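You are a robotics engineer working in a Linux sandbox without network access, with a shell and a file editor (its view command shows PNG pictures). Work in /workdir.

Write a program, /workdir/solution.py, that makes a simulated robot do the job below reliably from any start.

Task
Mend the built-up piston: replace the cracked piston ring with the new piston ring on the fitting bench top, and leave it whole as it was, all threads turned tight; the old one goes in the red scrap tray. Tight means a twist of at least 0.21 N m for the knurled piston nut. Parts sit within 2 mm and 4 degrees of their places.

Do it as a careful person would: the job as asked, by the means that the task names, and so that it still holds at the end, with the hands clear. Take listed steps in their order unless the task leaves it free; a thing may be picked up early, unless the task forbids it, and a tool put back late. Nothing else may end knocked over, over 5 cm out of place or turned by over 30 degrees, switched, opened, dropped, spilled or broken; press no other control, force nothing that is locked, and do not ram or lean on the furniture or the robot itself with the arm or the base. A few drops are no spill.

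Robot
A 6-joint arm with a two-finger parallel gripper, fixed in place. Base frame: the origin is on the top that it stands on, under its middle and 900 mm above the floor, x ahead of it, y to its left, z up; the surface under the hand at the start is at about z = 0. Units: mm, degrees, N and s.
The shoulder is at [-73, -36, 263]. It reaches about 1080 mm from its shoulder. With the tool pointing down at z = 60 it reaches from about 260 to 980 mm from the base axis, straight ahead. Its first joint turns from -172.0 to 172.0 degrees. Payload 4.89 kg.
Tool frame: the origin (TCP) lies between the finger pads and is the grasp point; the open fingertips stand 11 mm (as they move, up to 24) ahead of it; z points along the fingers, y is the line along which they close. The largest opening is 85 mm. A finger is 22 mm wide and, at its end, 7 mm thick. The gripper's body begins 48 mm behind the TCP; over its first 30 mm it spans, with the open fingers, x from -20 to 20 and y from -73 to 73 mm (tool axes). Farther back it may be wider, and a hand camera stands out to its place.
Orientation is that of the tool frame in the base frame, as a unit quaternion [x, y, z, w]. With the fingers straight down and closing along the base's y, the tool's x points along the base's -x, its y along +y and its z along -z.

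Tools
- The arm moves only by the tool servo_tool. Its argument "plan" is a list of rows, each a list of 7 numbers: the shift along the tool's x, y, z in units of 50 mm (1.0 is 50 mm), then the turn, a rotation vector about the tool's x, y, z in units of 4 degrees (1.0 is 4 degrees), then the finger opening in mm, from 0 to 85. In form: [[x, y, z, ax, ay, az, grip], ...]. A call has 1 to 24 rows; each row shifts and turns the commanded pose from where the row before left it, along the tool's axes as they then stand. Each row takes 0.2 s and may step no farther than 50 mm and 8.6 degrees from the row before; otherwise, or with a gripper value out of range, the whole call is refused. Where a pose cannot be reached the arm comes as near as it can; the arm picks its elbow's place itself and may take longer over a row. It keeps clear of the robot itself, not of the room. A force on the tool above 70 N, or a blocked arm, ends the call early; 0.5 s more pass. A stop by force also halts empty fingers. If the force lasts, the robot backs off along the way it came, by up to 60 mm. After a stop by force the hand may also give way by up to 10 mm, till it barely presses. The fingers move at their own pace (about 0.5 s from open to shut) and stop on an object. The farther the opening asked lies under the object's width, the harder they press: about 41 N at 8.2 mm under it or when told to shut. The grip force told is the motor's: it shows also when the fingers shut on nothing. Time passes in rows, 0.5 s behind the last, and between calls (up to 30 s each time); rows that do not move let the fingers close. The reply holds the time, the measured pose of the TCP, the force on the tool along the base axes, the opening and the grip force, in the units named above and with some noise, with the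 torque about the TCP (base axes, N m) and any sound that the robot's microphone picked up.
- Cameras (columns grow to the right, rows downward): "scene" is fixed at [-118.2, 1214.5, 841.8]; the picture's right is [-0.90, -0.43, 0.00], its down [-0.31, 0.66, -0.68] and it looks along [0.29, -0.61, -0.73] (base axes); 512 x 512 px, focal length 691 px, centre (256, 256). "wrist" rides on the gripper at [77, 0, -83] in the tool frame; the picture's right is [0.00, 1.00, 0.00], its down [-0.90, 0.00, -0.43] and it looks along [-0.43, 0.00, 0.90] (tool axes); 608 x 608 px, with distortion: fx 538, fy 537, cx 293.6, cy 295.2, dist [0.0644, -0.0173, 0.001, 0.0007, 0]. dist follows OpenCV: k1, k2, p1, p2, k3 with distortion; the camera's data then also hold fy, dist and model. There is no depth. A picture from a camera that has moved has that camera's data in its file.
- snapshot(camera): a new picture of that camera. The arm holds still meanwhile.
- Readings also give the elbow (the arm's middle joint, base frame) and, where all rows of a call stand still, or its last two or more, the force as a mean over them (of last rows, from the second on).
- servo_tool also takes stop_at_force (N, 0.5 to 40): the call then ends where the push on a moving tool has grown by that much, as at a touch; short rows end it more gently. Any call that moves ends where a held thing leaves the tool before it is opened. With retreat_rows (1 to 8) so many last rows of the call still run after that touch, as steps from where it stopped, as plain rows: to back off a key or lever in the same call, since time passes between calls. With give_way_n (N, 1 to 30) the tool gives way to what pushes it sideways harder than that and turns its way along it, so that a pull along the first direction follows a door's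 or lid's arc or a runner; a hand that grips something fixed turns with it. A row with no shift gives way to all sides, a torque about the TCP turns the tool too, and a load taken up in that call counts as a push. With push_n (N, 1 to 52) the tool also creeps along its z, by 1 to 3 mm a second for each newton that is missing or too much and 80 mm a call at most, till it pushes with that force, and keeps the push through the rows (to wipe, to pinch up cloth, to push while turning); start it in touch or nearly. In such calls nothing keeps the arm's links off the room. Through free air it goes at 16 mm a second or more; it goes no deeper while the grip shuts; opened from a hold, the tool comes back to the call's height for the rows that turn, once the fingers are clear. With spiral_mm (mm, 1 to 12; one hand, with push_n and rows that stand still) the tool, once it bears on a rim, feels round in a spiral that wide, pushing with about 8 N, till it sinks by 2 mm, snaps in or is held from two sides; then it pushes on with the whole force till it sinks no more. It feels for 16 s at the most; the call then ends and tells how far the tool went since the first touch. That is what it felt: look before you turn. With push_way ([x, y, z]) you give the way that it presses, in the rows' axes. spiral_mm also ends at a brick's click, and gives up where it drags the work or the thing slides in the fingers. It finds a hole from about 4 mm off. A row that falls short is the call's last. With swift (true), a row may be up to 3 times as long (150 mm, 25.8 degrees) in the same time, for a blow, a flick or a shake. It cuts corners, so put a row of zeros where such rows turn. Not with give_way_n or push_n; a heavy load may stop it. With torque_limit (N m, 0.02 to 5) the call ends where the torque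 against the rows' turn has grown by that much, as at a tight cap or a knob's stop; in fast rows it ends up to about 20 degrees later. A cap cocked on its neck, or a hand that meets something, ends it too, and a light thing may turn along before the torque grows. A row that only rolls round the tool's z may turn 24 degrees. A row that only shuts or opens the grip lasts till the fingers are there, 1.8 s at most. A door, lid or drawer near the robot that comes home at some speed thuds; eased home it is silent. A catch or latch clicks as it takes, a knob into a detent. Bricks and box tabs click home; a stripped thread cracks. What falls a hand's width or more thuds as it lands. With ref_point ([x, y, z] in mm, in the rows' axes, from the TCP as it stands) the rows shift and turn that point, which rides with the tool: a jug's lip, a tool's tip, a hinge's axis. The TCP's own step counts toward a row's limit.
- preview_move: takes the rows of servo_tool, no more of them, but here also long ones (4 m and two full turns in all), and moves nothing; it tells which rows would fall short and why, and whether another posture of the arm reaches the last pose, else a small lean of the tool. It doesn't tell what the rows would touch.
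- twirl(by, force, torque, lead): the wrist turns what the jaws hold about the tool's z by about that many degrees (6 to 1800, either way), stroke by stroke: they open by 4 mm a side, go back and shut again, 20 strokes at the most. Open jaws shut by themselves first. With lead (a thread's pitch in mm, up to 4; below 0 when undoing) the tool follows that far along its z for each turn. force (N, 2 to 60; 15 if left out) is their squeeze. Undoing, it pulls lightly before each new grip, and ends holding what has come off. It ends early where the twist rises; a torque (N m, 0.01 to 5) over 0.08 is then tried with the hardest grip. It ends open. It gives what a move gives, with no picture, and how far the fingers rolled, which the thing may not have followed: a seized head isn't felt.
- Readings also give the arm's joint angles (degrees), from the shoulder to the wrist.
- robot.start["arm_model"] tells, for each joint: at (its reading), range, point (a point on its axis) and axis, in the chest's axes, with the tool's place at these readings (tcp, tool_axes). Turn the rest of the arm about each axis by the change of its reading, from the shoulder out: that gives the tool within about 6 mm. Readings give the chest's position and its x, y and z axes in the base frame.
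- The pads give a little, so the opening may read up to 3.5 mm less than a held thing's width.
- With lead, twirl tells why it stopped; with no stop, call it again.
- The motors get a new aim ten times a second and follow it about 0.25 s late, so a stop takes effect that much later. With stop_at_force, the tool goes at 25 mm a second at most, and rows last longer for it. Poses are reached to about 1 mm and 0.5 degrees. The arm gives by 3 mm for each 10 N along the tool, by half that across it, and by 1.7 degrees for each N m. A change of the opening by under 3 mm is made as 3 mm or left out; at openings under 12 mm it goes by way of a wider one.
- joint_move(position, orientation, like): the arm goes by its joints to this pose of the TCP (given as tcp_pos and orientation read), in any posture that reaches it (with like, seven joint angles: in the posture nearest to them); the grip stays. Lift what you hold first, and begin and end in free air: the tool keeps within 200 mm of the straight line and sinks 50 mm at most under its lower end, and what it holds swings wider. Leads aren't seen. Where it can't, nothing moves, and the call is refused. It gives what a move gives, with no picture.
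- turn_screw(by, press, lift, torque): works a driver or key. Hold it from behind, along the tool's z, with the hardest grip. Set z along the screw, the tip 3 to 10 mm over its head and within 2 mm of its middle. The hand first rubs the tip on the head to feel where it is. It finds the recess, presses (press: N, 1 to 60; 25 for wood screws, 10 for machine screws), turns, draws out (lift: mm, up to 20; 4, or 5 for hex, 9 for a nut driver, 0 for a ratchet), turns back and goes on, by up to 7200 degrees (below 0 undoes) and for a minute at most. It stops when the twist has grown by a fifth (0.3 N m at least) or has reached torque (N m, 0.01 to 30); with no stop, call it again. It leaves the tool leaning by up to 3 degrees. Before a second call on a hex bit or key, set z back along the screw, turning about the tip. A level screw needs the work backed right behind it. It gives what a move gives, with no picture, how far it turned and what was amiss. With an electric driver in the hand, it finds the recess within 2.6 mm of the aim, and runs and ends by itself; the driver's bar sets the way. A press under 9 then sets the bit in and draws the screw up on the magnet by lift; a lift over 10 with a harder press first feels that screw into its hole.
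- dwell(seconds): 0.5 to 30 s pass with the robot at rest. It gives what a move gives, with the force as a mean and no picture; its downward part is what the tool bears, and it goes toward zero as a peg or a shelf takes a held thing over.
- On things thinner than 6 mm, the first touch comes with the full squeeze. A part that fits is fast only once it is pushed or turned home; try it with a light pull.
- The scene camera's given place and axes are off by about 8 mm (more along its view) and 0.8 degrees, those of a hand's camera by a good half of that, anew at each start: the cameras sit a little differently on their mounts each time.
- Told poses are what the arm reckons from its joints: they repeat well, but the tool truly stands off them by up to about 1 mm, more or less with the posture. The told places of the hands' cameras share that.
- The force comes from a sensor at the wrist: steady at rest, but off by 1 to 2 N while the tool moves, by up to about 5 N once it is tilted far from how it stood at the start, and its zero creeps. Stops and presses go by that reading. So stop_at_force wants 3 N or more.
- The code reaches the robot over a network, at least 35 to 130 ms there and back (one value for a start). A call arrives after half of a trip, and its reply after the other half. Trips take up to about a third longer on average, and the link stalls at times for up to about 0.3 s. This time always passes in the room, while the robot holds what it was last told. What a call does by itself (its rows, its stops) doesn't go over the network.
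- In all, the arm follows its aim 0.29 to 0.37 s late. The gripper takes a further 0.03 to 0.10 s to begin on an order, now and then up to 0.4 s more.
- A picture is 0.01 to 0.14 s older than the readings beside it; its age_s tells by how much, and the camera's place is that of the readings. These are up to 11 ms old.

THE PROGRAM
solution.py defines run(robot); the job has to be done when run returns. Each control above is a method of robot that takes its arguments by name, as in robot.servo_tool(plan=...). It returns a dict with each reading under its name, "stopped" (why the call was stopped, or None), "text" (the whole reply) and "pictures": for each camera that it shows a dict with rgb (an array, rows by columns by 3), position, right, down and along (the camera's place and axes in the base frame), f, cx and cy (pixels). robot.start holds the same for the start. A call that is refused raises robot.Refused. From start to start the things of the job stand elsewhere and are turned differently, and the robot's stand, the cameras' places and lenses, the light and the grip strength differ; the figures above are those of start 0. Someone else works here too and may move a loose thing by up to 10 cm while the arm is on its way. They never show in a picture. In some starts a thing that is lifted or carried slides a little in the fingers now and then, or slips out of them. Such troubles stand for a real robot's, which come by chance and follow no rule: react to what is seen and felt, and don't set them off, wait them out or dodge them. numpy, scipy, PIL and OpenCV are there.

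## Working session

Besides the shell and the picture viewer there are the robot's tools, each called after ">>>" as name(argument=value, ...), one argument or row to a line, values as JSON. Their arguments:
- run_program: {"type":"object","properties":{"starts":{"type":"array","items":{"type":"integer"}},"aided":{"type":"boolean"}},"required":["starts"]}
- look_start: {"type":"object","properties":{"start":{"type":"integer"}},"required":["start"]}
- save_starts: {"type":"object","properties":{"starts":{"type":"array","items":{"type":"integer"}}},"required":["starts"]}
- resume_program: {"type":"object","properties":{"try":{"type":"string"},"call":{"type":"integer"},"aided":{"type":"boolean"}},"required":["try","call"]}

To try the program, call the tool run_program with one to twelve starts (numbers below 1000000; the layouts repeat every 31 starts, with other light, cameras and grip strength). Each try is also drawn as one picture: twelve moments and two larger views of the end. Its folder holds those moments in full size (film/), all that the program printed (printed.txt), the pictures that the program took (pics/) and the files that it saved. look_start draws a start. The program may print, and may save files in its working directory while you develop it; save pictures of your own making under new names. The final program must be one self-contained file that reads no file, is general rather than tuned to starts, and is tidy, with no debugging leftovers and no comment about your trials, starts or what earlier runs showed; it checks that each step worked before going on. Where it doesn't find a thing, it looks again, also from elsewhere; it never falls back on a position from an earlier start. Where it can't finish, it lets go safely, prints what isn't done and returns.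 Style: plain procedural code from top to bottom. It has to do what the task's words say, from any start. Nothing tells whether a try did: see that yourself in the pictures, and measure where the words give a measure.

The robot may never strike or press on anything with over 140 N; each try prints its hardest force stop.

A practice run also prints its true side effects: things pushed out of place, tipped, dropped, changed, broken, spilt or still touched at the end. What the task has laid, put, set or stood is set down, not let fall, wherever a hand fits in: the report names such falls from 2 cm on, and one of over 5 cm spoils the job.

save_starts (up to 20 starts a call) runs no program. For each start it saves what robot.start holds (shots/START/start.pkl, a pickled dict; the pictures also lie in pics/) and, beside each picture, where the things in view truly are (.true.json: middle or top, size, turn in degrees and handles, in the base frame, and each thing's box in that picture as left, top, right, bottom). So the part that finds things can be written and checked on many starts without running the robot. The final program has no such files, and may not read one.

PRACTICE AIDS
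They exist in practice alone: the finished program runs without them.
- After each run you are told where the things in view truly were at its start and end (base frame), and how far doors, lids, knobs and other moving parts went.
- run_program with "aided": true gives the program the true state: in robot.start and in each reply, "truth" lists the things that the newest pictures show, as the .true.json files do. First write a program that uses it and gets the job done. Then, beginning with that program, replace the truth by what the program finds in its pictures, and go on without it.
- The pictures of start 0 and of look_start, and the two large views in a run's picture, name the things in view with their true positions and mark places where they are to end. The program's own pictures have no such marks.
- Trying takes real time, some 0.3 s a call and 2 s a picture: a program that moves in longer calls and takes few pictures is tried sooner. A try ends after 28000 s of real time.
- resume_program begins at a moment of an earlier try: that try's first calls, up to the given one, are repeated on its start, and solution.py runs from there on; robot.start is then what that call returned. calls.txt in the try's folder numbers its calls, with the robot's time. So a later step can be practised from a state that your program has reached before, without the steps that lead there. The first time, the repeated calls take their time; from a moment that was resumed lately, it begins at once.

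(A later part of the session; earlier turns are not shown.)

```bash
cd /workdir && cat solution.py | sed -n 1,620p
```

```text
"""Replace the cracked ring of a built-up piston and build the piston up again.

Lengths are in mm, angles in degrees, and places in the robot's base frame.
The place of a part is the middle of its underside.
"""
import cv2
import numpy as np
from scipy.optimize import least_squares
from scipy.spatial import cKDTree
from scipy.spatial.transform import Rotation

UP = np.array([0.0, 0.0, 1.0])

# An edge is a circle (radius, height, wall, face) between a wall that looks outward (1) or inward (-1) and a face
# that looks up (1) or down (-1). "face" is a circle on the part's top, "seat" the part's height on the piston, and
# "margin" how far the fingertips stay above its underside.
RING = dict(width=60.3, height=7, margin=1.6, colour="grey", face=(28.2, 7),
            edges=[(30.15, 7, 1, 1), (26.25, 7, -1, 1), (30.25, 0, 1, -1), (26.3, 0, -1, -1)])
PARTS = {
    "nut": dict(width=27.5, height=13, margin=2.5, seat=104, colour="brass", face=(9.7, 13),
                edges=[(13.45, 13, 1, 1), (5.9, 13, 0, 1), (13.75, 0, 1, -1), (5.9, 0, 0, -1)]),
    "follower": dict(width=60, height=10, margin=2.0, seat=94, colour="grey", face=(22, 8),
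                     edges=[(29.8, 8, 1, 1), (14.9, 10, 0, 1), (5.6, 10, 0, 1), (29.8, 0, 1, -1), (5.6, 0, 0, -1)]),
    "sound ring": dict(RING, seat=87),
    "spacer": dict(width=59, height=10, margin=2.5, seat=77, colour="bronze", face=(28, 10),
                   edges=[(29.4, 10, 1, 1), (26.4, 10, -1, 1), (29.55, 0, 1, -1), (26.45, 0, -1, -1)]),
    "cracked ring": dict(RING, seat=70, colour="brown"),
    "new ring": dict(RING, seat=70),
}
# Shapes and ranges of tilt for parts that have fallen over; edges with no face stand for the ridges of the knurl.
KNURL = [(13.6, height, 1, 0) for height in (2.5, 6.5, 10.5)]
OVERTURNED = {"nut": [(dict(PARTS["nut"], edges=PARTS["nut"]["edges"] + KNURL), 55, 90)],
              "follower": [(PARTS["follower"], 150, 180)]}
WHOLE_PISTON = dict(colour="grey", face=(22, 102),
                    edges=[(29.8, 102, 1, 1), (13.55, 117, 1, 1), (5.9, 117, 0, 1), (29.8, 94, 1, -1)])
HUB_TOP, STUD_TOP, THREAD_START, PITCH = 94.0, 119.0, 113.2, 1.5
PISTON_COLUMNS = [(31, 69), (25, HUB_TOP), (5, STUD_TOP)]
TRAY_HALF, TRAY_RIM, TRAY_FLOOR = np.array([65.0, 55.0]), 26.0, 4.0
TIGHT = 0.32

FIRST_JOINT = np.array([60.0, 0.0])
HAND_BOXES = [((-21, -74, -80), (21, 74, -35)), ((-46, -46, -250), (46, 46, -76)), ((0, -45, -150), (105, 45, -62))]
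CAMERA_DOWN, CAMERA_UP = -38, 56
TRAVEL, OVERVIEW = 155.0, 290.0

state = {}


# ---------------------------------------------------------------- pictures

def unit(vector):
    return vector / np.maximum(np.linalg.norm(vector, axis=-1, keepdims=True), 1e-9)


def at(xy, z):
    return np.array([xy[0], xy[1], z], float)


def heading(angle):
    return np.stack([np.cos(np.radians(angle)), np.sin(np.radians(angle))], -1)


def soft(value, edge, width):
    return 0.5 + 0.5 * np.tanh((value - edge) / width)


def make_view(picture, on_hand):
    """A picture with its camera's data, and colour channels in which edges are sought."""
    rgb = np.asarray(picture["rgb"], np.float32)
    mix = np.array([[0.33, 0.34, 0.33], [1.5, -1.5, 0.0], [0.0, 1.5, -1.5]], np.float32)
    channels = cv2.GaussianBlur(20.4 * np.sqrt(rgb + 8) @ mix.T, (0, 0), 0.8)
    return dict(picture, rgb=rgb, on_hand=on_hand, channels=channels, clear=np.ones(rgb.shape[:2], np.float32))


def camera_of(view):
    """Place and axes of a view's camera, with the error of the hand camera's mount taken out."""
    place = np.array(view["position"], float)
    axes = np.array([view["right"], view["down"], view["along"]], float).T
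    if not view["on_hand"]:
        return place, axes
    mount = state["mount"]
    return place + axes @ mount[:3], axes @ Rotation.from_rotvec(mount[3:], degrees=True).as_matrix()


def project(view, points):
    place, axes = camera_of(view)
    local = (points - place) @ axes
    depth = np.maximum(local[..., 2], 1.0)
    x, y = np.clip(local[..., 0] / depth, -1.5, 1.5), np.clip(local[..., 1] / depth, -1.5, 1.5)
    k1, k2, p1, p2, k3 = view.get("dist", [0] * 5)
    rr = x * x + y * y
    radial = 1 + rr * (k1 + rr * (k2 + rr * k3))
    u = x * radial + 2 * p1 * x * y + p2 * (rr + 2 * x * x)
    v = y * radial + p1 * (rr + 2 * y * y) + 2 * p2 * x * y
    return np.stack([view["f"] * u + view["cx"], view.get("fy", view["f"]) * v + view["cy"]], -1)


def sample(image, pixels):
    """The image's values at any array of pixel places; zero outside it."""
    flat = pixels.reshape(-1, 2).astype(np.float32)
    padded = np.concatenate([flat, np.zeros((-len(flat) % 1024, 2), np.float32)]).reshape(-1, 1024, 2)
    values = cv2.remap(image, padded, None, cv2.INTER_LINEAR)
    return values.reshape(-1, *image.shape[2:])[:len(flat)].reshape(pixels.shape[:-1] + image.shape[2:])


def level_grid(centre, z, reach, step):
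    offsets = np.arange(-round(reach / step), round(reach / step) + 1) * step
    x, y = np.meshgrid(centre[0] + offsets, centre[1] + offsets)
    return np.stack([x, y, np.full_like(x, z)], -1)


def circle(place, normal, radius, height, count):
    """Points round a part's axis, and the outward direction at each; place and normal may be arrays."""
    place, normal = np.asarray(place, float)[..., None, :], np.asarray(normal, float)[..., None, :]
    second = unit(np.cross(normal, [1.0, 0.0, 0.01]))
    turn = heading(np.arange(count) * 360.0 / count)
    outward = turn[:, :1] * np.cross(second, normal) + turn[:, 1:] * second
    return place + height * normal + radius * outward, outward


def depth_of(shape, normal):
    """How far the lowest point of a shape lies under its middle."""
    return shape["edges"][0][0] * np.hypot(normal[..., 0], normal[..., 1]) + shape["height"] / 2 * abs(normal[..., 2])


def blank_out(view, points, margin):
    """Mark the outline of these points as hiding what lies behind."""
    hull = cv2.convexHull(project(view, points).reshape(-1, 2).round().astype(np.int32))
    cv2.fillConvexPoly(view["clear"], hull, 0)
    cv2.polylines(view["clear"], [hull], True, 0, 2 * margin + 1)


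def tints(rgb):
    """Colours as redness, yellowness and brightness."""
    total = rgb.sum(-1) + 15
    return (rgb[..., 0] - rgb[..., 1]) / total, (rgb[..., 1] - rgb[..., 2]) / total, total


def colour_match(rgb, colour):
    """How well colours fit a name, from 0 to 1."""
    redness, yellowness, total = tints(rgb)
    if colour == "grey":
        return soft(-np.hypot(redness - state["grey"][0], yellowness - state["grey"][1]), -0.06, 0.02)
    if colour == "blue":
        return soft(-(redness + yellowness), 0.04, 0.04)
    if colour == "red":
        return soft(redness - 1.5 * np.maximum(yellowness, 0), 0.07, 0.03) * soft(total, 60, 20)
    if colour == "bronze":
        return soft(redness, 0.085, 0.03) * soft(yellowness, 0.06, 0.03)
    if colour == "brown":
        return soft(redness, 0.04, 0.03) * soft(-total, -330, 60)
    return np.maximum(soft(yellowness, 0.1, 0.04), soft(total, 680, 30))


# ---------------------------------------------------------------- finding things

def piston_guesses(view):
    """Places on the bench where a view from the side shows the piston on its blue stand, best first."""
    place, _ = camera_of(view)
    grid = level_grid((0, 0), 0, 950, 3.0)
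    pixels = project(view, grid + 82 * UP)
    bronze = sample(colour_match(view["rgb"], "bronze"), pixels)
    feet = grid[(bronze > 0.3) & (np.linalg.norm(grid, axis=-1) > 300)]
    if not len(feet):
        return []
    bearing = np.degrees(np.arctan2(place[1] - feet[:, 1], place[0] - feet[:, 0]))[:, None]
    score = np.ones(len(feet))
    for colour, radius, z, spread in (("bronze", 29.5, 82, 55), ("grey", 30, 99, 55), ("grey", 23, 102, 110),
                                      ("brass", 12, 112, 50), ("blue", 22, 22, 40), ("blue", 36, 8, 70)):
        flat = feet[:, None, :2] + radius * heading(bearing + np.linspace(-spread, spread, 7))
        points = np.concatenate([flat, np.full(flat.shape[:2] + (1,), z)], -1)
        score *= 0.03 + sample(colour_match(view["rgb"], colour), project(view, points)).mean(1)
    guesses = []
    while len(guesses) < 3 and score.max() > 0.01:
        best = feet[score.argmax(), :2]
        guesses.append(best)
        score[np.linalg.norm(feet[:, :2] - best, axis=1) < 100] = 0
    return guesses


def visible(view, points, pixels):
    """Whether points are in the picture, and hidden neither by the hand nor by the piston."""
    clear = sample(view["clear"], pixels) > 0.99
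    eye, _ = camera_of(view)
    for radius, top in PISTON_COLUMNS if "axis" in state else []:
        start = points[..., :2] - state["axis"]
        run = (eye[:2] - points[..., :2]) * (np.maximum(top - points[..., 2:], 0) / (eye[2] - points[..., 2:]))
        share = np.clip(-(start * run).sum(-1) / ((run * run).sum(-1) + 1e-9), 0, 1)
        clear &= (np.linalg.norm(start + share[..., None] * run, axis=-1) > radius) | (points[..., 2] > top)
    return clear


def facing(view, points, outward, normal, wall, face):
    """Whether the wall or the face beside points of an edge is turned to the eye."""
    to_eye = unit(camera_of(view)[0] - points)
    return np.maximum(wall * (to_eye * outward).sum(-1), face * (to_eye * normal[..., None, :]).sum(-1)) > 0.12


def edge_evidence(view, shape, places, normals, width=1.0, least_seen=0.75):
    """For each pose, the share of the shape's outline along which the picture shows an edge."""
    shown, seen, whole = 0, 0, 0
    for radius, height, wall, face in shape["edges"]:
        points, outward = circle(places, normals, radius, height, 36)
        pixels = project(view, points)
        if face:
            along = width * unit(np.roll(pixels, 1, -2) - np.roll(pixels, -1, -2))
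        else:
            along = width * unit(project(view, points + 0.5 * normals[..., None, :]) - pixels)
        across = along[..., ::-1] * [1, -1]
        rise, drift = (((sample(view["channels"], pixels + way) - sample(view["channels"], pixels - way)) ** 2).sum(-1)
                       for way in (across, along))
        weight = np.sqrt(radius) * facing(view, points, outward, normals, wall, face)
        clear = weight * visible(view, points, pixels)
        shown = shown + (clear * rise / (rise + 12.0 ** 2 * width + 3 * drift)).sum(-1)
        seen, whole = seen + clear.sum(-1), whole + weight.sum(-1)
    return shown / np.maximum(seen, least_seen * whole)


def edge_points(view, shape, place, normal, reach):
    """The strongest edge within `reach` pixels of each point of the shape's outline."""
    steps = np.arange(-reach, reach + 0.01, 0.2)
    found = []
    for radius, height, wall, face in shape["edges"]:
        points, outward = circle(place, normal, radius, height, 72)
        pixels = project(view, points)
        along = unit(project(view, points + 0.5 * np.cross(normal, outward)) - pixels)
        across = np.stack([along[:, 1], -along[:, 0]], -1)
        line = pixels[:, None] + steps[:, None] * across[:, None]
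        inner, outer = (sample(view["channels"], line + side * across[:, None]) for side in (-0.7, 0.7))
        strength = np.linalg.norm(outer - inner, axis=-1)
        peak = (strength * np.exp(-0.25 * (steps / reach) ** 2)).argmax(1)
        near_peak = abs(steps - steps[peak, None]) < 1.1
        weights = near_peak * np.maximum(strength - 0.8 * strength[np.arange(72), peak, None], 0)
        shift = (weights * steps).sum(1) / (weights.sum(1) + 1e-9)
        shown = visible(view, points, pixels) & facing(view, points, outward, normal, wall, face)
        trust = abs(face) * shown * (abs(steps[peak]) < reach - 0.1) * np.minimum(strength.max(1) / 15.0, 1.0)
        found.append((pixels + shift[:, None] * across, across * trust[:, None]))
    return found


def edge_misfit(view, shape, place, normal, found):
    return np.concatenate([((project(view, circle(place, normal, radius, height, 72)[0]) - pixels) * across).sum(1)
                           for (radius, height, _, _), (pixels, across) in zip(shape["edges"], found)])


def fit_pose(views, shape, place, normal, leeway, reaches=(3.0, 2.0, 1.6)):
    """Fit the shape's outline to the views; leeway is how far x, y, z and the lean may be expected to be off."""
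    scale = np.array([*leeway[:3], np.radians(leeway[3]), np.radians(leeway[3])])
    sideways = circle(np.zeros(3), normal, 1, 0, 4)[1][:2]

    def pose(change):
        return place + change[:3] * scale[:3], unit(normal + (change[3:] * scale[3:]) @ sideways)

    change = np.zeros(5)
    for reach in reaches:
        found = [edge_points(view, shape, *pose(change), reach) for view in views]
        change = least_squares(lambda c: np.concatenate([robust(edge_misfit(view, shape, *pose(c), edges))
                                                         for view, edges in zip(views, found)] + [c]), change).x
    return pose(change)


def robust(misfit):
    return np.sign(misfit) * 0.6 * np.sqrt(np.log1p((misfit / 0.6) ** 2))


def face_match(view, shape, places, normals):
    """For each pose, how well the top face has the shape's colour."""
    points, _ = circle(places, normals, *shape["face"], 24)
    pixels = project(view, points)
    clear = visible(view, points, pixels)
    return (clear * colour_match(sample(view["rgb"], pixels), shape["colour"])).sum(-1) / np.maximum(clear.sum(-1), 8)


def likeness(views, shape, places, normals, width=1.0, least_seen=0.75):
    return np.mean([edge_evidence(view, shape, places, normals, width, least_seen)
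                    * (0.5 + 0.5 * face_match(view, shape, places, normals)) for view in views], 0)


def search_pose(views, shape, places, normals, spans, least_seen=0.75):
    """The likeliest pose near one guess or many, as (likeness, place, normal).

    The rows of spans are the changes of place and normal by which a guess may be off.
    """
    random = np.random.default_rng(0)
    poses = np.hstack([places, normals])
    if poses.ndim == 1:
        poses = poses + (random.uniform(-1, 1, (2500, len(spans))) * random.uniform(0.2, 1.2, (2500, 1))) @ spans
    for width, scatter in ((3.5, 0.2), (2.5, 0.15), (2.0, 0.08), (1.5, 0.04), (1.0, 0.02), (1.0, 0.0)):
        best = poses[np.argsort(-likeness(views, shape, poses[:, :3], unit(poses[:, 3:]), width, least_seen))[:40]]
        poses = np.concatenate([best, np.repeat(best, 20, 0) + random.normal(0, scatter, (800, len(spans))) @ spans])
    leeway = 2, 2, 2, 4 if spans[:, 3:].any() else 0.01
    place, normal = fit_pose(views, shape, best[0, :3], unit(best[0, 3:]), leeway, (2.0, 1.6))
    return float(likeness(views, shape, place, normal, 1.0, least_seen)), place, normal


def find_level(view, shape, centre, z, reach):
    """Things of this shape that lie level at height z near the centre, as (evidence, place), best first."""
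    eye, _ = camera_of(view)
    top = shape["edges"][0][1]
    step = max(np.linalg.norm(at(centre, z + top) - eye) / view["f"], 0.45)
    grid = level_grid(centre, z + top, reach + 34, step)
    votes = np.zeros(grid.shape[:2], np.float32)
    for radius, height, _, _ in (edge for edge in shape["edges"] if edge[3] > 0):
        pixels = project(view, grid + (height - top) * UP)
        image = sample(view["channels"], pixels)
        clear = cv2.erode(sample(view["clear"], pixels), np.ones((5, 5))) > 0.99
        dx, dy = cv2.Sobel(image, -1, 1, 0) / 4, cv2.Sobel(image, -1, 0, 1) / 4
        xx, xy, yy = (dx * dx).sum(-1) * clear, (dx * dy).sum(-1) * clear, (dy * dy).sum(-1) * clear
        for c, s in heading(np.arange(20) * 9.0).astype(np.float32):
            radial = np.maximum(c * c * xx + 2 * c * s * xy + s * s * yy, 0)
            vote = np.sqrt(radius) * radial / (radial + 14.0 ** 2 + 3 * np.maximum(xx + yy - radial, 0))
            shift = round(s * radius / step), round(c * radius / step)
            votes += np.roll(vote, shift, (0, 1)) + np.roll(vote, (-shift[0], -shift[1]), (0, 1))
    votes[np.linalg.norm(grid[..., :2] - centre[:2], axis=-1) > reach] = 0
    things = []
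    for _ in range(7):
        if votes.max() <= 0:
            break
        peak = grid.reshape(-1, 3)[votes.argmax()]
        votes[np.linalg.norm(grid - peak, axis=-1) < 9] = 0
        place, _ = fit_pose([view], shape, at(peak, z), UP, (3, 3, 0.01, 0.01), (2.0, 1.6))
        things.append((float(likeness([view], shape, place, UP)), place))
    return sorted(things, key=lambda thing: -thing[0])


def yellowest(view, centre, floor, reach):
    """The place near the centre, on a floor of this height, that looks most like brass."""
    grid = level_grid(centre, floor + 12, reach, 2.0)
    pixels = project(view, grid)
    yellowness = tints(sample(view["rgb"], pixels))[1] * visible(view, grid, pixels)
    return at(grid.reshape(-1, 3)[cv2.blur(yellowness, (9, 9), borderType=cv2.BORDER_CONSTANT).argmax()], floor)


def find_tray(view, centre, reach):
    """The red tray near the centre, as (fit, middle, direction of its long side)."""
    step = 2.0
    grid = level_grid(centre, 0.75 * TRAY_RIM, reach + 100, step)
    pixels = project(view, grid)
    clear = sample(view["clear"], pixels) > 0.99
    red = (clear * (2 * sample(colour_match(view["rgb"], "red"), pixels) - 1)).astype(np.float32)
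    offsets = level_grid((0, 0), 0, 100, step)[..., :2]
    best = (0.0, centre, 0.0)
    for angle in np.arange(0, 180, 3.0):
        beyond = (np.abs(offsets @ heading(np.array([angle, angle + 90])).T) - TRAY_HALF).max(-1)
        pattern = np.where(beyond < 0, 1.0, -1.0 * (beyond < 14)).astype(np.float32)
        fit = cv2.matchTemplate(red, pattern / np.abs(pattern).sum(), cv2.TM_CCORR)
        row, column = np.unravel_index(fit.argmax(), fit.shape)
        if fit.max() > best[0]:
            best = (fit.max(), grid[row + len(offsets) // 2, column + len(offsets) // 2, :2], angle)
    return best


def bench_cover(view, grid):
    """Which points of a grid on the bench the view shows, and which of them show bare wood."""
    pixels = project(view, grid)
    redness, yellowness, total = tints(sample(cv2.GaussianBlur(view["rgb"], (0, 0), 1.5), pixels))
    seen = visible(view, grid, pixels)
    likely = seen & (yellowness > 0.02) & (np.linalg.norm(grid - grid.mean((0, 1)), axis=-1) < 160)
    if not likely.any():
        return seen, likely
    wood = (yellowness > 0.4 * np.median(yellowness[likely])) & (total > 0.45 * np.median(total[likely]))
    wood &= seen & (redness < 0.13)
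    size = round(18 / np.linalg.norm(grid[0, 1] - grid[0, 0])) | 1
    disc = cv2.getStructuringElement(cv2.MORPH_ELLIPSE, (size, size))
    return seen, seen & (cv2.morphologyEx((~wood).astype(np.uint8), cv2.MORPH_OPEN, disc) == 0)


# ---------------------------------------------------------------- moving the hand

class Slipped(Exception):
    """The held part has left the fingers."""


class Stuck(Exception):
    """The job cannot go on."""


def finger_reach(opening):
    """How far the fingertips stand ahead of the TCP."""
    return np.sqrt(57.5 ** 2 - (opening / 2 - 5.5) ** 2) - 32.8


def tilt_of(normal):
    return np.degrees(np.arccos(np.clip(normal[2], -1, 1)))


def hand_axes(yaw, normal=UP):
    """Tool axes with the fingers pointing against the normal and the camera looking towards yaw."""
    side = unit(np.cross(normal, at(heading(yaw), 0)))
    return np.stack([np.cross(normal, side), side, -normal], -1)


def leaning(yaw, lean):
    """The normal of a hand that leans about the line along which it closes; a lean above zero lifts the camera."""
    upward, forward = heading(lean)
    return at(forward * heading(yaw), upward)


def rest_yaw(place):
    """The yaw at which the wrist is in the middle of its range."""
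    x, y = place[:2] - FIRST_JOINT
    return np.degrees(np.arctan2(y, x) - np.arcsin(min(133 / np.hypot(x, y), 1)))


def reach_left(place, normal):
    """How much farther the arm could stretch, or its wrist sink, with the hand in this pose."""
    wrist = place + 242 * normal
    outward = heading(rest_yaw(wrist))
    tip_out, tip_up = unit(np.array([normal[:2] @ outward, normal[2]]))
    distance, height = (wrist[:2] - FIRST_JOINT) @ outward - 100 * tip_up, wrist[2] + 100 * tip_out
    return min(817 - np.hypot(distance, height - 263), height - 135)


def tool_pose():
    reading = state["reading"]
    return np.array(reading["tcp_pos"], float), Rotation.from_quat(reading["orientation"]).as_matrix()


def measured_pose():
    """The hand's pose in one array: place, yaw and normal."""
    place, axes = tool_pose()
    joints = state["reading"]["joint angles"]
    rough = joints[0] - joints[-1]
    yaw = rough + (np.degrees(np.arctan2(-axes[0, 1], axes[1, 1])) - rough + 180) % 360 - 180
    return np.array([*place, yaw, *-axes[:, 2]])


def take_reading(reply, aim=None):
    """Keep a reply, follow the pose that the arm is aiming at, and notice the loss of a held part."""
    state["reading"] = reply
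    pose = measured_pose()
    if aim is None or reply["stopped"] or np.linalg.norm(pose[:3] - aim[:3]) > 2.5:
        aim = pose
    state["aim"] = aim + 0.3 * (pose - aim)
    name = state["held"]
    if name and ("left the tool" in (reply["stopped"] or "") or not grips(name)):
        state["where"][name], state["held"] = held_pose()[0], None
        raise Slipped(name)
    return reply["stopped"]


def grips(name):
    reading = state["reading"]
    return abs(reading["gripper_width"] - PARTS[name]["width"]) < 3.5 and reading["gripper_force"] > 3


def held_pose():
    """Place and normal of the held part; its hold is its offset from the TCP, and the lean that makes it level."""
    place, axes = tool_pose()
    offset, lean = state["hold"]
    return place + axes @ offset, axes[:, [2, 0]] @ (heading(lean) * [-1, 1])


def sag():
    """How much lower the held part hangs for sitting askew in the fingers."""
    return PARTS[state["held"]]["width"] / 2 * abs(heading(state["hold"][1])[1]) if state["held"] else 0


def steps_between(poses):
    """The shift and the turn from each pose of the hand to the next, in the tool's axes."""
    axes = Rotation.from_matrix([hand_axes(pose[3], unit(pose[4:])) for pose in poses])
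    return axes[:-1].inv().apply(np.diff(poses[:, :3], axis=0)), (axes[:-1].inv() * axes[1:]).as_rotvec(degrees=True)


def move(robot, place, yaw, normal=UP, pace=35.0, turn=8.0, **options):
    """Go straight to a pose, by `pace` and `turn` a row; tells whether nothing stopped the hand."""
    goal = np.array([*place, yaw, *normal])
    while True:
        way = goal - state["aim"]
        swing = 50 * np.linalg.norm(steps_between(np.linspace(state["aim"], goal, 51))[1], axis=1).max()
        count = int(max(np.linalg.norm(way[:3]) / pace, swing / turn)) + 1
        poses = state["aim"] + np.arange(min(count, 24) + 1)[:, None] / count * way
        shifts, turns = steps_between(poses)
        plan = np.column_stack([shifts / 50, turns / 4, np.full(len(shifts), state["opening"])]).tolist()
        if take_reading(robot.servo_tool(plan=plan, **options), poses[-1]):
            return False
        if count <= 24:
            return True
        if np.linalg.norm(state["aim"][:3] - poses[-1][:3]) > 20:
            return False


def set_fingers(robot, opening):
    state["opening"] = float(np.clip(opening, 0, 85))
    take_reading(robot.servo_tool(plan=[[0, 0, 0, 0, 0, 0, state["opening"]]] * 2), state["aim"])


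def rise(robot, z=TRAVEL):
    """Draw the hand up to this height, along its fingers unless they lean far."""
    aim, z = state["aim"], z + sag()
    if aim[2] < z - 5:
        normal = unit(aim[4:])
        way = normal if tilt_of(normal) < 42 else UP
        move(robot, aim[:3] + (z - aim[2]) / way[2] * way, aim[3], normal, pace=20)


def go_over(robot, xy, z=TRAVEL, yaw=None, wary=False):
    """Travel above the work to a place, leaning outward as far as the reach needs, and warily far from the piston."""
    rise(robot, min(z, TRAVEL))
    wary = wary or ("axis" in state and np.linalg.norm(xy[:2] - state["axis"]) > 270)
    options = dict(stop_at_force=7) if wary else {}
    place, outward = at(xy, z + sag()), at(heading(rest_yaw(xy)), 0)
    normal = next((normal for normal in unit(UP - np.arange(0, 0.8, 0.02)[:, None] * outward)
                   if reach_left(place, normal) > 25), None)
    if normal is None:
        return False
    return move(robot, place, rest_yaw(xy) if yaw is None else yaw, normal, **options)


def look(robot):
    """A view from the hand's camera, with the fingers masked out."""
    view = make_view(robot.snapshot(camera="wrist")["pictures"]["wrist"], True)
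    place, axes = tool_pose()
    half = state["reading"]["gripper_width"] / 2
    tip = finger_reach(2 * half)
    outline = [(11, half + 0.5, tip), (11, half + 7, tip), (11, half + 0.5, -30), (13, half + 22, tip - 22),
               (19, half + 50, -30)]
    for side in (-1, 1):
        corners = np.array([(end * x, side * y, z) for x, y, z in outline for end in (-1, 1)])
        blank_out(view, place + corners @ axes.T, 2)
    return view


def past_held_part(view):
    """The view with the held part masked out too."""
    view = dict(view, clear=view["clear"].copy())
    if state["held"]:
        part = PARTS[state["held"]]
        blank_out(view, np.concatenate([circle(*held_pose(), part["width"] / 2, height, 24)[0]
                                        for height in (0, part["height"])]), 8)
    return view


# ---------------------------------------------------------------- the survey

def calibrate(views, axis):
    """Fit the mount of the hand's camera, and the piston's axis, to views of the whole piston."""
    leeway = np.array([4, 4, 4, 0.5, 0.5, 0.5])

    def misfit(guess, weigh):
        state["mount"] = guess[:6]
        return np.concatenate([weigh(edge_misfit(view, WHOLE_PISTON, at(guess[6:], 0), UP, view["edges"]))
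                               for view in views] + [1.5 * guess[:6] / leeway])

    guess = np.concatenate([state["mount"], axis])
    for weigh, reach in ((np.asarray, 2.5), (robust, 2.0), (robust, 1.6)):
        guess = least_squares(misfit, guess, args=(weigh,)).x
        state["mount"] = guess[:6]
        for view in views:
            place, _ = fit_pose([view], WHOLE_PISTON, at(guess[6:], 0), UP, (2, 2, 2, 0.01), (reach + 1.5, reach))
            view["edges"] = edge_points(view, WHOLE_PISTON, place, UP, reach)
    return guess[6:]


def sight_piston(robot, guess, reach):
    """A view from the hand, and the whole piston's place in it, or None."""
    view = look(robot)
    for score, place in find_level(view, WHOLE_PISTON, guess, 0, reach)[:2]:
        score, place, _ = search_pose([view], WHOLE_PISTON, place, UP, np.diag([3, 3, 6, 0, 0, 0])[:3])
        if score > 0.45:
            view["edges"] = edge_points(view, WHOLE_PISTON, place, UP, 2.5)
            return view, place[:2]
    return view, None


def find_piston(robot):
    """Bring the hand over the piston and return the piston's rough place."""
    start = state["aim"]
    scene = robot.start["pictures"]["scene"]
    for bearing in (0, -20, 20, -40, 40):
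        lookout = FIRST_JOINT + 580 * heading(rest_yaw(start) + 13 + bearing)
        for guess in piston_guesses(make_view(scene, False)) + [lookout]:
            if go_over(robot, guess, OVERVIEW, state["aim"][3], wary=guess is lookout):
                go_over(robot, guess, OVERVIEW, wary=guess is lookout)
            _, place = sight_piston(robot, guess, 160)
            if place is not None:
                return place
        scene = robot.snapshot(camera="scene")["pictures"]["scene"]
    raise Stuck("the piston was not found")


def survey(robot):
    """Measure the piston from all round, map the bench, and make out the new ring and the tray."""
    axis = find_piston(robot)
    rest, views, overviews = rest_yaw(axis), [], []
    for aside, z, roll in ((0, OVERVIEW, 0), (0, OVERVIEW, -120), (0, 190, -120), (0, 190, 120), (0, OVERVIEW, 120),
                           (60, 190, 0), (-60, 190, 0), (0, TRAVEL, 0), (0, 135, 0)):
        go_over(robot, axis + aside * heading(rest + 90), z, rest + roll)
        view, place = sight_piston(robot, axis, 16)
        if z == OVERVIEW:
            overviews.append(view)
        if place is not None:
            views.append(view)
            axis = calibrate(views, place if len(views) == 1 else axis)
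    if len(views) < 6:
        raise Stuck("the piston could not be measured")
    state["axis"] = axis
    steel = circle(at(axis, 0), UP, *WHOLE_PISTON["face"], 24)[0]
    state["grey"] = tints(np.median([sample(view["rgb"], project(view, steel)) for view in views], (0, 1)))[:2]
    state["where"] = {name: at(axis, part["seat"]) for name, part in PARTS.items() if name != "new ring"}

    trays = [find_tray(view, axis, 340) for view in overviews]
    _, middle, angle = max(trays, key=lambda tray: tray[0])
    state["tray"] = middle, angle
    grid = level_grid(axis, 0, 400, 4.0)
    bare = np.any([bench_cover(view, grid)[1] for view in overviews], 0)
    state["clutter"] = grid[~bare & (beyond_tray(grid) > 20)][:, :2]
    rings = [ring for view in overviews for ring in find_level(view, RING, axis, 0, 300)]
    state["where"]["new ring"] = max(rings, key=lambda ring: ring[0])[1]
    locate(robot, "new ring")
    locate_tray(robot)


def beyond_tray(places):
    """How far places lie outside the tray's rim; below zero they are inside it."""
    middle, angle = state["tray"]
    return (np.abs((places[..., :2] - middle) @ heading(np.array([angle, angle + 90])).T) - TRAY_HALF).max(-1)


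def lookouts(robot, place):
```

```bash
cd /workdir && cat solution.py | sed -n 620,1200p
```

```text
def lookouts(robot, place):
    """Yield views from above, each with the middle of what it shows: of this place, then of all round the piston."""
    rest = rest_yaw(state["axis"])
    if go_over(robot, place[:2] - 50 * heading(rest_yaw(place)), 260):
        yield past_held_part(look(robot)), place[:2]
    for roll in (0, -80, -155, 80, 155):
        go_over(robot, state["axis"], OVERVIEW, rest + roll)
        yield past_held_part(look(robot)), state["axis"] + 170 * heading(rest + roll)


def locate_tray(robot):
    def confirm(guess):
        for _ in range(3):
            if not go_over(robot, guess, 185):
                return False
            fit, middle, angle = find_tray(past_held_part(look(robot)), guess, 130)
            if fit > 0.5 and np.linalg.norm(middle - guess) < 30:
                state["tray"] = middle, angle
                return True
            if fit < 0.2:
                return False
            guess = middle
        return False

    if confirm(state["tray"][0]):
        return
    for view, centre in lookouts(robot, state["tray"][0]):
        fit, middle, _ = find_tray(view, centre, 220)
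        if fit > 0.3 and confirm(middle):
            return
    raise Stuck("the scrap tray was not found")


# ---------------------------------------------------------------- finding a part

def on_piston(place):
    return np.linalg.norm(place[:2] - state["axis"]) < 32 and place[2] > 60


def is_another(name, place):
    return any(np.linalg.norm(place - other) < 9 for key, other in state["where"].items()
               if key != name and not on_piston(other))


def level_on_piston(view, name):
    """The part's likeliest pose round the hub or stud, as (likeness, place, normal)."""
    part = PARTS[name]
    lift = 5.0 if name == "nut" else 0.5
    return search_pose([view], part, at(state["axis"], part["seat"] + lift - 0.5), UP,
                       np.diag([0.8, 0.8, lift, 0, 0, 0])[:3], 0.5)


def level_on_bench(view, name, guess):
    """The part's likeliest pose flat on the bench or in the tray, as (likeness, place, normal)."""
    floor = TRAY_FLOOR if beyond_tray(guess) < 0 else 0
    things = [thing for thing in find_level(view, PARTS[name], guess, floor, 25) if not is_another(name, thing[1])]
    return (*things[0], UP) if things else (0.0, guess, UP)


def askew_poses(views, name, guess):
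    """Yield the likeliest pose for each way in which a fallen part may hang on the piston or lie near a place."""
    part, high, random, count = PARTS[name], on_piston(guess), np.random.default_rng(0), 8000
    half, floor = part["height"] / 2, part["seat"] - 2 if high else 0
    if name == "nut":
        guess = yellowest(views[0], state["axis"] if high else guess, floor, 32)
    hanging = high and name != "nut"
    for shape, least_tilt, most_tilt in [(part, 0, 50)] + ([] if hanging else OVERTURNED.get(name, [])):
        downhill, tilt = heading(random.uniform(0, 360, count)), heading(random.uniform(least_tilt, most_tilt, count))
        normals = np.column_stack([downhill * tilt[:, 1:], tilt[:, 0]])
        if hanging:
            xy = state["axis"] + downhill * random.uniform(0, 22, (count, 1))
            z = half + random.uniform(floor, max(floor + 20, HUB_TOP + 6), count)
        else:
            xy = guess[:2] + random.normal(0, 5, (count, 2))
            z = floor + depth_of(part, normals) + np.maximum(random.uniform(-12, 10, count), 0)
        places = np.column_stack([xy, z]) - half * normals
        pose = search_pose(views, shape, places, normals, np.diag([10] * 3 + [0.4] * 3), 0.6)
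        if pose[1][2] > floor - 2:
            yield pose


def examine(robot, name, guess, thorough):
    """Look at a place from close by, from three sides if the part may lie askew; its pose if it is there, else None."""
    part, high = PARTS[name], on_piston(guess)
    xy = state["axis"] if high else guess[:2]
    away = np.degrees(np.arctan2(*(state["axis"] - xy)[::-1]))
    near = not high and np.linalg.norm(state["axis"] - xy) < 100
    roll = np.clip((away - rest_yaw(xy) + 180) % 360 - 180, -120, 120) if near else 0
    views = []
    for turn in (0, -50, 50) if thorough else (0,):
        if not go_over(robot, xy, TRAVEL + 15 * high, rest_yaw(xy) + roll + turn):
            return None
        views.append(look(robot))
    score, place, normal = level_on_piston(views[0], name) if high else level_on_bench(views[0], name, guess)
    if thorough:
        score = likeness(views, part, place, normal, least_seen=0.5)
        for pose in askew_poses(views, name, guess):
            if pose[0] > score + 0.06:
                score, place, normal = pose
    return (place, normal) if score > 0.48 and not is_another(name, place) else None


def guesses_for(robot, name, sure):
    """Yield places where a part may be, each with whether it may lie askew there."""
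    last = state["where"][name]
    if on_piston(last) or last[2] < 30:
        yield last, not sure
    tried = []
    for count, (view, centre) in enumerate(lookouts(robot, last)):
        things = find_level(view, PARTS[name], centre, 0, 200)
        if name == "nut":
            things.append((0.4, yellowest(view, centre, 0, 200)))
        if count == 0 and np.linalg.norm(last[:2] - state["axis"]) < 90:
            things.append((0.5, at(state["axis"], HUB_TOP)))
        things = [(score, place) for score, place in things
                  if score > 0.25 and not is_another(name, place) and np.linalg.norm(place[:2] - state["axis"]) < 400]
        for _, place in sorted(things, key=lambda thing: -thing[0])[:3]:
            if all(np.linalg.norm(place - other) > 8 for other in tried):
                tried.append(place)
                yield place, True


def locate(robot, name, sure=True):
    """Find a part, beginning where it was last, and return its place and normal."""
    for guess, thorough in guesses_for(robot, name, sure):
        pose = examine(robot, name, guess, thorough)
        if pose:
            state["where"][name] = pose[0]
            return pose
    raise Stuck(f"the {name} was not found")


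# ---------------------------------------------------------------- handling parts

def keep_clear_of(points):
    state["clutter"] = np.concatenate([state["clutter"], points])


def obstacles(name):
    """Points on the bench from which the fingers and this part have to keep away."""
    grid = level_grid(state["tray"][0], 0, 90, 3.0)
    points = [state["clutter"], grid[abs(beyond_tray(grid) + 1) < 2][:, :2]]
    points += [circle(place, UP, PARTS[other]["width"] / 2, 0, 36)[0][:, :2]
               for other, place in state["where"].items() if other != name and not on_piston(place)]
    return cKDTree(np.concatenate(points))


def best_approach(name, middle, ways, most_lean):
    """The yaw and lean that leave the most room round a part; ways are yaws, each with the lean that would suit."""
    half, tree = PARTS[name]["width"] / 2, obstacles(name)
    piston = np.concatenate([circle(at(state["axis"], 0), UP, radius, z, 24)[0]
                             for radius, z in ((31, 50), (31, 68), (31, 86), (31, 104), (14, STUD_TOP))])
    nearby = tree.data[tree.query_ball_point(middle[:2], 180)[::3]]
    things = np.concatenate([piston, np.insert(nearby, 2, TRAY_RIM, 1)])
    tips = np.array([(x, side * (half + 11), 0) for x in (-9, 0, 9) for side in (-1, 1)])
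    options = []
    for yaw, suited in ways:
        roll = (yaw - rest_yaw(middle) + 180) % 360 - 180
        for lean in np.unique(np.clip([suited, *range(-40, 60, 4)], CAMERA_DOWN, most_lean)):
            hand = leaning(yaw, lean)
            axes, tcp = hand_axes(yaw, hand), middle + 18 * hand
            local, fingertips = (things - tcp) @ axes, (middle + tips @ axes.T)[:, :2]
            if on_piston(middle):
                body, fingers = 15, np.linalg.norm(fingertips - state["axis"], axis=1).min() - 8
            else:
                body = min(np.linalg.norm(local - np.clip(local, *box), axis=1).min() for box in HAND_BOXES)
                body = min(body, np.linalg.norm(local[:len(piston), :2], axis=1).min() - half + 4)
                fingers = tree.query(fingertips)[0].min()
            room = (100 * min(body, 3) + 6 * min(body, 12) + 0.3 * min(body, 30)
                    + 4 * min(fingers, 9) + 0.6 * min(fingers, 22) + 3 * min(reach_left(tcp + 30 * UP, hand), 25))
            left_over = lean - suited
            strain = (abs(left_over) + 3 * abs(left_over - np.clip(left_over, CAMERA_DOWN, CAMERA_UP))
                      + 0.05 * abs(roll) + 20 * max(abs(roll) - 160, 0))
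            options.append((room - strain, rest_yaw(middle) + roll, lean))
    return max(options)[1:]


def all_round(place, lean):
    return [(rest_yaw(place) + roll, lean) for roll in range(-160, 161, 8)]


def measure_hold(robot):
    """See how the part sits in the fingers; returns the view, and whether the part was made out."""
    view, axes, part = look(robot), tool_pose()[1], PARTS[state["held"]]
    expected, normal = held_pose()
    spans = np.zeros((4, 6))
    spans[:3, :3], spans[3, 3:] = (axes * [7, 1.5, 5]).T, 0.35 * np.cross(normal, axes[:, 1])
    score, place, normal = search_pose([view], part, expected, normal, spans)
    if score < 0.45:
        return view, False
    if abs(place[2] - expected[2]) < 1.8:
        # One picture tells distance poorly, so a part that has not plainly slid keeps the height at which it was taken.
        sight = place - camera_of(view)[0]
        place = place + sight * (expected[2] - place[2]) / sight[2]
        place, normal = fit_pose([view], part, place, normal, (2, 2, 0.01, 4))
    note_hold(state["held"], place, normal)
    return view, True


def note_hold(name, place, normal):
    tcp, axes = tool_pose()
    lean = np.degrees(np.arctan2(normal @ axes[:, 0], -normal @ axes[:, 2]))
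    state["held"], state["hold"] = name, (axes.T @ (place - tcp), lean if abs(lean) > 1.2 else 0.0)


def grip_gently(robot, name):
    """Close on a part just hard enough to carry it, so that it is not flung if it slips; tells whether it is held."""
    set_fingers(robot, PARTS[name]["width"] - 4)
    if state["reading"]["gripper_force"] < 10:
        set_fingers(robot, PARTS[name]["width"] - 7.2)
    return grips(name)


def let_go(robot, room=12):
    state["held"] = None
    set_fingers(robot, state["reading"]["gripper_width"] + room)


def grasp_point(part, place, normal, axes):
    """Where the TCP has to be for a hand with these axes to take a part across its widest place."""
    sideways, ahead = axes[:, 0], axes[:, 2]
    if 55 < tilt_of(normal) < 125:
        return place + part["height"] / 2 * normal + (4 - finger_reach(part["width"])) * ahead
    if normal[2] < 0:
        place, normal = place + part["height"] * normal, -normal
    # Fingers that meet the part at a slant take it with their lower corners.
    slant = sideways @ normal
    shift = np.clip(36 * slant, -9, 9)
    tip = place + (part["margin"] + (11 - abs(shift)) * abs(slant)) * normal + shift * sideways
    return tip - finger_reach(part["width"]) * ahead


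def reach_for(robot, name, place, normal):
    """Bring the open fingers round a part; tells whether they got there without a touch."""
    part, tilt = PARTS[name], tilt_of(normal)
    downhill = np.degrees(np.arctan2(normal[1], normal[0]))
    turn_over = tilt > 90 and beyond_tray(place) > 0
    ways = [(downhill, tilt), (downhill + 180, -tilt)] if 5 < tilt < 175 else all_round(place, -180 * turn_over)
    yaw, lean = best_approach(name, place + part["height"] / 2 * normal, ways, -CAMERA_DOWN)
    hand = leaning(yaw, lean)
    tcp = grasp_point(part, place, normal, hand_axes(yaw, hand))
    state["opening"] = part["width"] + 15
    rise(robot)
    move(robot, tcp + (max(TRAVEL, tcp[2] + 20) - tcp[2]) / hand[2] * hand, yaw, hand)
    if not on_piston(place):
        move(robot, tcp + 30 * hand, yaw, hand, pace=20)
    move(robot, tcp + 4 * hand, yaw, hand, pace=5, stop_at_force=6)
    if not state["reading"]["stopped"] and move(robot, tcp, yaw, hand, pace=2, stop_at_force=6):
        return True
    keep_clear_of(place[:2] + (part["width"] / 2 + 11) * heading(yaw + np.array([-90, 90])))
    return False


def pick_up(robot, name, place, normal):
    """Take a part and lift it clear; tells whether it is in the hand."""
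    part = PARTS[name]
    if not reach_for(robot, name, place, normal):
        return False
    if name == "nut" and on_piston(place) and np.linalg.norm(place[:2] - state["axis"]) < 4:
        if not unscrew(robot):
            return False
    else:
        if not grip_gently(robot, name):
            set_fingers(robot, part["width"] + 15)
            return False
        tcp, axes = tool_pose()
        note_hold(name, place - (place - tcp) @ axes[:, 1] * axes[:, 1], normal)
    aim = state["aim"]
    clear = STUD_TOP + 8 - held_pose()[0][2] + depth_of(part, held_pose()[1]) if on_piston(place) else 10
    if not move(robot, aim[:3] + max(clear, 5) * UP, aim[3], unit(aim[4:]), pace=5, stop_at_force=18):
        let_go(robot)
        return False
    rise(robot)
    return True


def carry(robot, place, yaw, lean=None, **options):
    """Move so that the held part comes to this place, and is level there unless the hand's lean is given."""
    offset, levelling = state["hold"]
    hand = leaning(yaw, levelling if lean is None else lean)
    return move(robot, place - hand_axes(yaw, hand) @ offset, yaw, hand, **options)


def set_down(robot, spot):
    """Lower the held part, as level as can be, until it is borne, and let go; returns its pose, or None if kept."""
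    name, levelling = state["held"], state["hold"][1]
    can_be_righted = CAMERA_DOWN - 92 < levelling < CAMERA_UP + 92
    suited = levelling if can_be_righted else levelling - 180 * np.sign(levelling)
    yaw, lean = best_approach(name, spot + 5 * UP, all_round(spot, suited), CAMERA_UP)
    normal = leaning(yaw, lean - levelling)
    place = spot + depth_of(PARTS[name], normal) * UP - depth_of(PARTS[name], UP) * normal
    go_over(robot, place, yaw=yaw)
    carry(robot, place + 32 * UP, yaw, lean, pace=20)
    for depth, pace in ((-6, 5), (4, 2), (12, 2)):
        if not carry(robot, place - depth * UP, yaw, lean, pace=pace, stop_at_force=4):
            break
    # With a leaning hand it is a corner of the fingers that meets the bench first.
    down = state["reading"]["stopped"] and held_pose()[0][2] < place[2] + 4.5 + 0.17 * abs(lean)
    pose = held_pose() if down else None
    if pose:
        state["where"][name] = at(pose[0], 0)
        let_go(robot, 10)
    rise(robot)
    return pose


def free_spot(name):
    """A place on the bare bench near the piston with room round it."""
    spots = level_grid(state["axis"], 0, 250, 6.0).reshape(-1, 3)
    room = obstacles(name).query(spots[:, :2])[0]
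    distance = np.linalg.norm(spots[:, :2] - state["axis"], axis=1)
    stretch = np.linalg.norm(spots[:, :2] - FIRST_JOINT, axis=1)
    usable = (room > 45) & (distance > 135) & (stretch > 350) & (stretch < 860) & (beyond_tray(spots) > 0)
    if not usable.any():
        raise Stuck(f"there is no room on the bench for the {name}")
    return spots[usable][(np.minimum(room, 85) - 0.3 * distance)[usable].argmax()]


def put_on_bench(robot):
    """Lay the held part on a free spot; one that was upside down comes to stand on its rim first, and is taken anew."""
    name = state["held"]
    for _ in range(7):
        spot = free_spot(name)
        go_over(robot, spot)
        view = past_held_part(measure_hold(robot)[0])
        grid = level_grid(spot, 0, 100, 4.0)
        seen, bare = bench_cover(view, grid)
        taken = (seen & ~bare)[np.linalg.norm(grid - spot, axis=-1) < 45].mean() > 0.1
        taken |= any(score > 0.5 for score, _ in find_level(view, RING, spot, 0, 70))
        pose = None if taken else set_down(robot, spot)
        if not pose:
            keep_clear_of(circle(spot, UP, 25, 0, 12)[0][:, :2])
        elif tilt_of(pose[1]) < 75 or not pick_up(robot, name, *pose):
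            return
    raise Stuck(f"the {name} could not be set down")


def put_in_tray(robot):
    for _ in range(3):
        locate_tray(robot)
        measure_hold(robot)
        if set_down(robot, at(state["tray"][0], TRAY_FLOOR)):
            return
    raise Stuck("the cracked ring could not be set down in the tray")


def slide_down(robot, xy, yaw, entry, seat):
    """Lower the held part from above the entry, easing it sideways where it catches; returns the height reached."""
    for count, shift in enumerate([(0, 0), *(0.7 * heading(yaw + np.array([180, 0, 90, 270])))]):
        if count:
            carry(robot, at(xy + shift, held_pose()[0][2] + 2), yaw, pace=1)
        carry(robot, at(xy + shift, seat - 4), yaw, pace=2, stop_at_force=5)
        height = held_pose()[0][2]
        if not seat + 1.5 < height < entry - 2.5:
            break
    return height


def resting_height(name):
    """Where a part comes to rest when it is lowered over the stud."""
    return THREAD_START if name == "nut" else PARTS[name]["seat"]


def put_on_piston(robot):
    """Lower the held part over the stud and hub; one that sits badly in the hand goes back to the bench.

    So does a nut that sinks past the start of the thread: it is upside down, and is turned over there.
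    """
    name, axis = state["held"], state["axis"]
    seat, entry = resting_height(name), STUD_TOP if name in ("nut", "follower") else HUB_TOP
    yaw = rest_yaw(axis)
    for shift in [(0, 0), (0, 0), *heading(yaw + np.array([180, 0, 90, 270]))]:
        go_over(robot, axis)
        if not measure_hold(robot)[1] or abs(state["hold"][1]) > 8:
            break
        xy = axis + shift
        if not carry(robot, at(xy, entry + 3), yaw, pace=4, stop_at_force=5):
            continue
        height = slide_down(robot, xy + 0.7 * (xy - held_pose()[0][:2]), yaw, entry, seat)
        if name == "nut" and height < seat - 3.2:
            carry(robot, at(xy, entry + 5), yaw, pace=2)
            note_hold(name, held_pose()[0] + PARTS[name]["height"] * UP, -UP)
            break
        if height < max(seat + 2, entry - 10):
            state["where"][name] = at(axis, seat)
            let_go(robot)
            return
    put_on_bench(robot)


def bring(robot, name, arrived, put):
    """Take a part from wherever it is and put it, until it is seen to have arrived.

    A part that merely fell into its place is taken up again and set down.
    """
    sure, laid = True, True
    for _ in range(10):
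        place, normal = locate(robot, name, sure)
        if laid and arrived(robot, name, place, normal):
            return
        sure, laid = False, False
        try:
            if pick_up(robot, name, place, normal):
                put(robot)
                sure, laid = tilt_of(normal) < 5, True
        except Slipped:
            print(f"The {name} slipped out of the fingers; looking for it.")
        if state["opening"] < PARTS[name]["width"]:
            set_fingers(robot, PARTS[name]["width"] + 15)
        rise(robot)
        state["opening"] = 85.0
    raise Stuck(f"the {name} could not be brought to its place")


def lies_on_bench(robot, name, place, normal):
    return place[2] < 3 and tilt_of(normal) < 4 and beyond_tray(place) > 0


def lies_in_tray(robot, name, place, normal):
    if place[2] > TRAY_FLOOR + 4:
        return False
    locate_tray(robot)
    return beyond_tray(place) < -20


def is_seated(robot, name, place, normal):
    return (np.linalg.norm(place[:2] - state["axis"]) < 1.9 and tilt_of(normal) < 3.5
            and -2.5 < place[2] - resting_height(name) < 1.8)


# ---------------------------------------------------------------- the nut

def meet_nut(robot):
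    """Look how high the nut stands on the stud and put the open fingers round it; returns that height."""
    nut, axis, yaw = PARTS["nut"], state["axis"], state["aim"][3]
    score, place, _ = level_on_piston(look(robot), "nut")
    if score < 0.4:
        return None
    state["opening"] = nut["width"] + 14
    tcp = at(axis, place[2] + nut["margin"] + finger_reach(nut["width"]))
    return place[2] if move(robot, tcp, yaw, pace=3, stop_at_force=6) else None


def nut_lifts(robot, force):
    """Pull lightly at the gripped nut; tells whether it came up, and eases the pull where it did not."""
    aim = state["aim"]
    if move(robot, aim[:3] + (2.5 + 0.4 * force) * UP, aim[3], unit(aim[4:]), pace=1, stop_at_force=force):
        return True
    move(robot, aim[:3], aim[3], unit(aim[4:]), pace=1, stop_at_force=force)
    return False


def unscrew(robot):
    """Turn the nut off the stud; tells whether it is in the hand."""
    nut = PARTS["nut"]
    for _ in range(10):
        height = meet_nut(robot)
        if height is None:
            return False
        off = False
        if height > THREAD_START - 1.2:
            set_fingers(robot, nut["width"] - 12)
            off = nut_lifts(robot, 10)
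        if not off:
            by = np.clip((THREAD_START + 1 - height) / PITCH * 360, 360, 900)
            off = "come off" in (take_reading(robot.twirl(by=-float(by), force=25, lead=-PITCH, torque=1.0)) or "")
        if off and grips("nut") and grip_gently(robot, "nut"):
            note_hold("nut", tool_pose()[0] - (nut["margin"] + finger_reach(nut["width"])) * UP, UP)
            return True
        set_fingers(robot, nut["width"] + 14)
    raise Stuck("the nut does not come off")


def turn_wrist(robot, by, turn, **options):
    """Roll the hand clockwise as seen from above; tells whether nothing stopped it."""
    aim = state["aim"]
    return move(robot, aim[:3], aim[3] - by, unit(aim[4:]), turn=turn, **options)


def start_thread(robot):
    """Turn the loose nut under a light push; tells whether it then holds against a light pull."""
    set_fingers(robot, PARTS["nut"]["width"] + 14)
    turn_wrist(robot, state["aim"][3] - rest_yaw(state["axis"]) - 150, 8)
    if meet_nut(robot) is None:
        return False
    set_fingers(robot, PARTS["nut"]["width"] - 12)
    plan = [[0, 0, 0, 0, 0, 2.5, state["opening"]]] * 10
    for _ in range(3):
        if take_reading(robot.servo_tool(plan=plan, push_n=4, torque_limit=0.2)):
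            break
    aim = state["aim"]
    holds = not nut_lifts(robot, 5)
    if not holds:
        move(robot, aim[:3], aim[3], unit(aim[4:]), pace=1, stop_at_force=4)
    set_fingers(robot, PARTS["nut"]["width"] + 14)
    return holds


def tighten(robot):
    """Give the nut a slow turn with the hardest grip; returns the twist that it bore."""
    turn_wrist(robot, state["aim"][3] - rest_yaw(state["axis"]) - 60, 8)
    if meet_nut(robot) is None:
        return 0.0
    slack = np.mean([robot.dwell(seconds=0.5)["wrist_torque"][2] for _ in range(3)])
    set_fingers(robot, 0)
    twists = [0.0] * 3
    while np.mean(twists[-3:]) < TIGHT and len(twists) < 55:
        turn_wrist(robot, 2 if twists[-1] > 0.12 else 3, 1.5)
        twists.append(state["reading"]["wrist_torque"][2] - slack)
    set_fingers(robot, PARTS["nut"]["width"] + 14)
    return np.mean(twists[-3:])


def screw_on(robot):
    """Fit the nut, run it down the stud and tighten it; returns the twist that it bore."""
    nut = PARTS["nut"]
    for _ in range(3):
        bring(robot, "nut", is_seated, put_on_piston)
        if not reach_for(robot, "nut", at(state["axis"], state["where"]["nut"][2]), UP):
            continue
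        for _ in range(10):
            height = meet_nut(robot)
            if height is None:
                break
            if height > THREAD_START - 3 and not start_thread(robot):
                continue
            down = height < nut["seat"] + 0.5 or take_reading(robot.twirl(by=1800, force=20, lead=PITCH))
            set_fingers(robot, nut["width"] + 14)
            twist = tighten(robot) if down else 0.0
            if twist >= TIGHT and (meet_nut(robot) or np.inf) < nut["seat"] + 2:
                return twist
    raise Stuck("the nut could not be tightened on its seat")


# ---------------------------------------------------------------- the job

def withdraw(robot):
    """Set down what is still held, and take the open hand up and away from the work."""
    try:
        if state["held"]:
            put_on_bench(robot)
    except (Slipped, Stuck, robot.Refused):
        if state["held"]:
            state["held"], aim = None, state["aim"]
            move(robot, at(aim, 15), aim[3], unit(aim[4:]), pace=5, stop_at_force=4)
    let_go(robot)
    rise(robot, 250)


def run(robot):
    state.clear()
    state.update(mount=np.zeros(6), grey=(0.01, 0.005), held=None, opening=85.0)
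    take_reading(robot.start)
    taken_off, fitted = ("nut", "follower", "sound ring", "spacer"), ("new ring", "spacer", "sound ring", "follower")
    to_do = [*(f"take off the {name}" for name in taken_off), "scrap the cracked ring",
             *(f"fit the {name}" for name in fitted), "fit and tighten the nut"]
    try:
        survey(robot)
        for name in taken_off:
            bring(robot, name, lies_on_bench, put_on_bench)
            to_do.remove(f"take off the {name}")
        bring(robot, "cracked ring", lies_in_tray, put_in_tray)
        to_do.remove("scrap the cracked ring")
        for name in fitted:
            bring(robot, name, is_seated, put_on_piston)
            to_do.remove(f"fit the {name}")
        twist = screw_on(robot)
        print(f"The piston is mended; its nut bore a twist of {twist:.2f} N m.")
    except (Stuck, robot.Refused) as trouble:
        print(f"Stopped: {trouble}. Not done: {'; '.join(to_do)}.")
    withdraw(robot)
```

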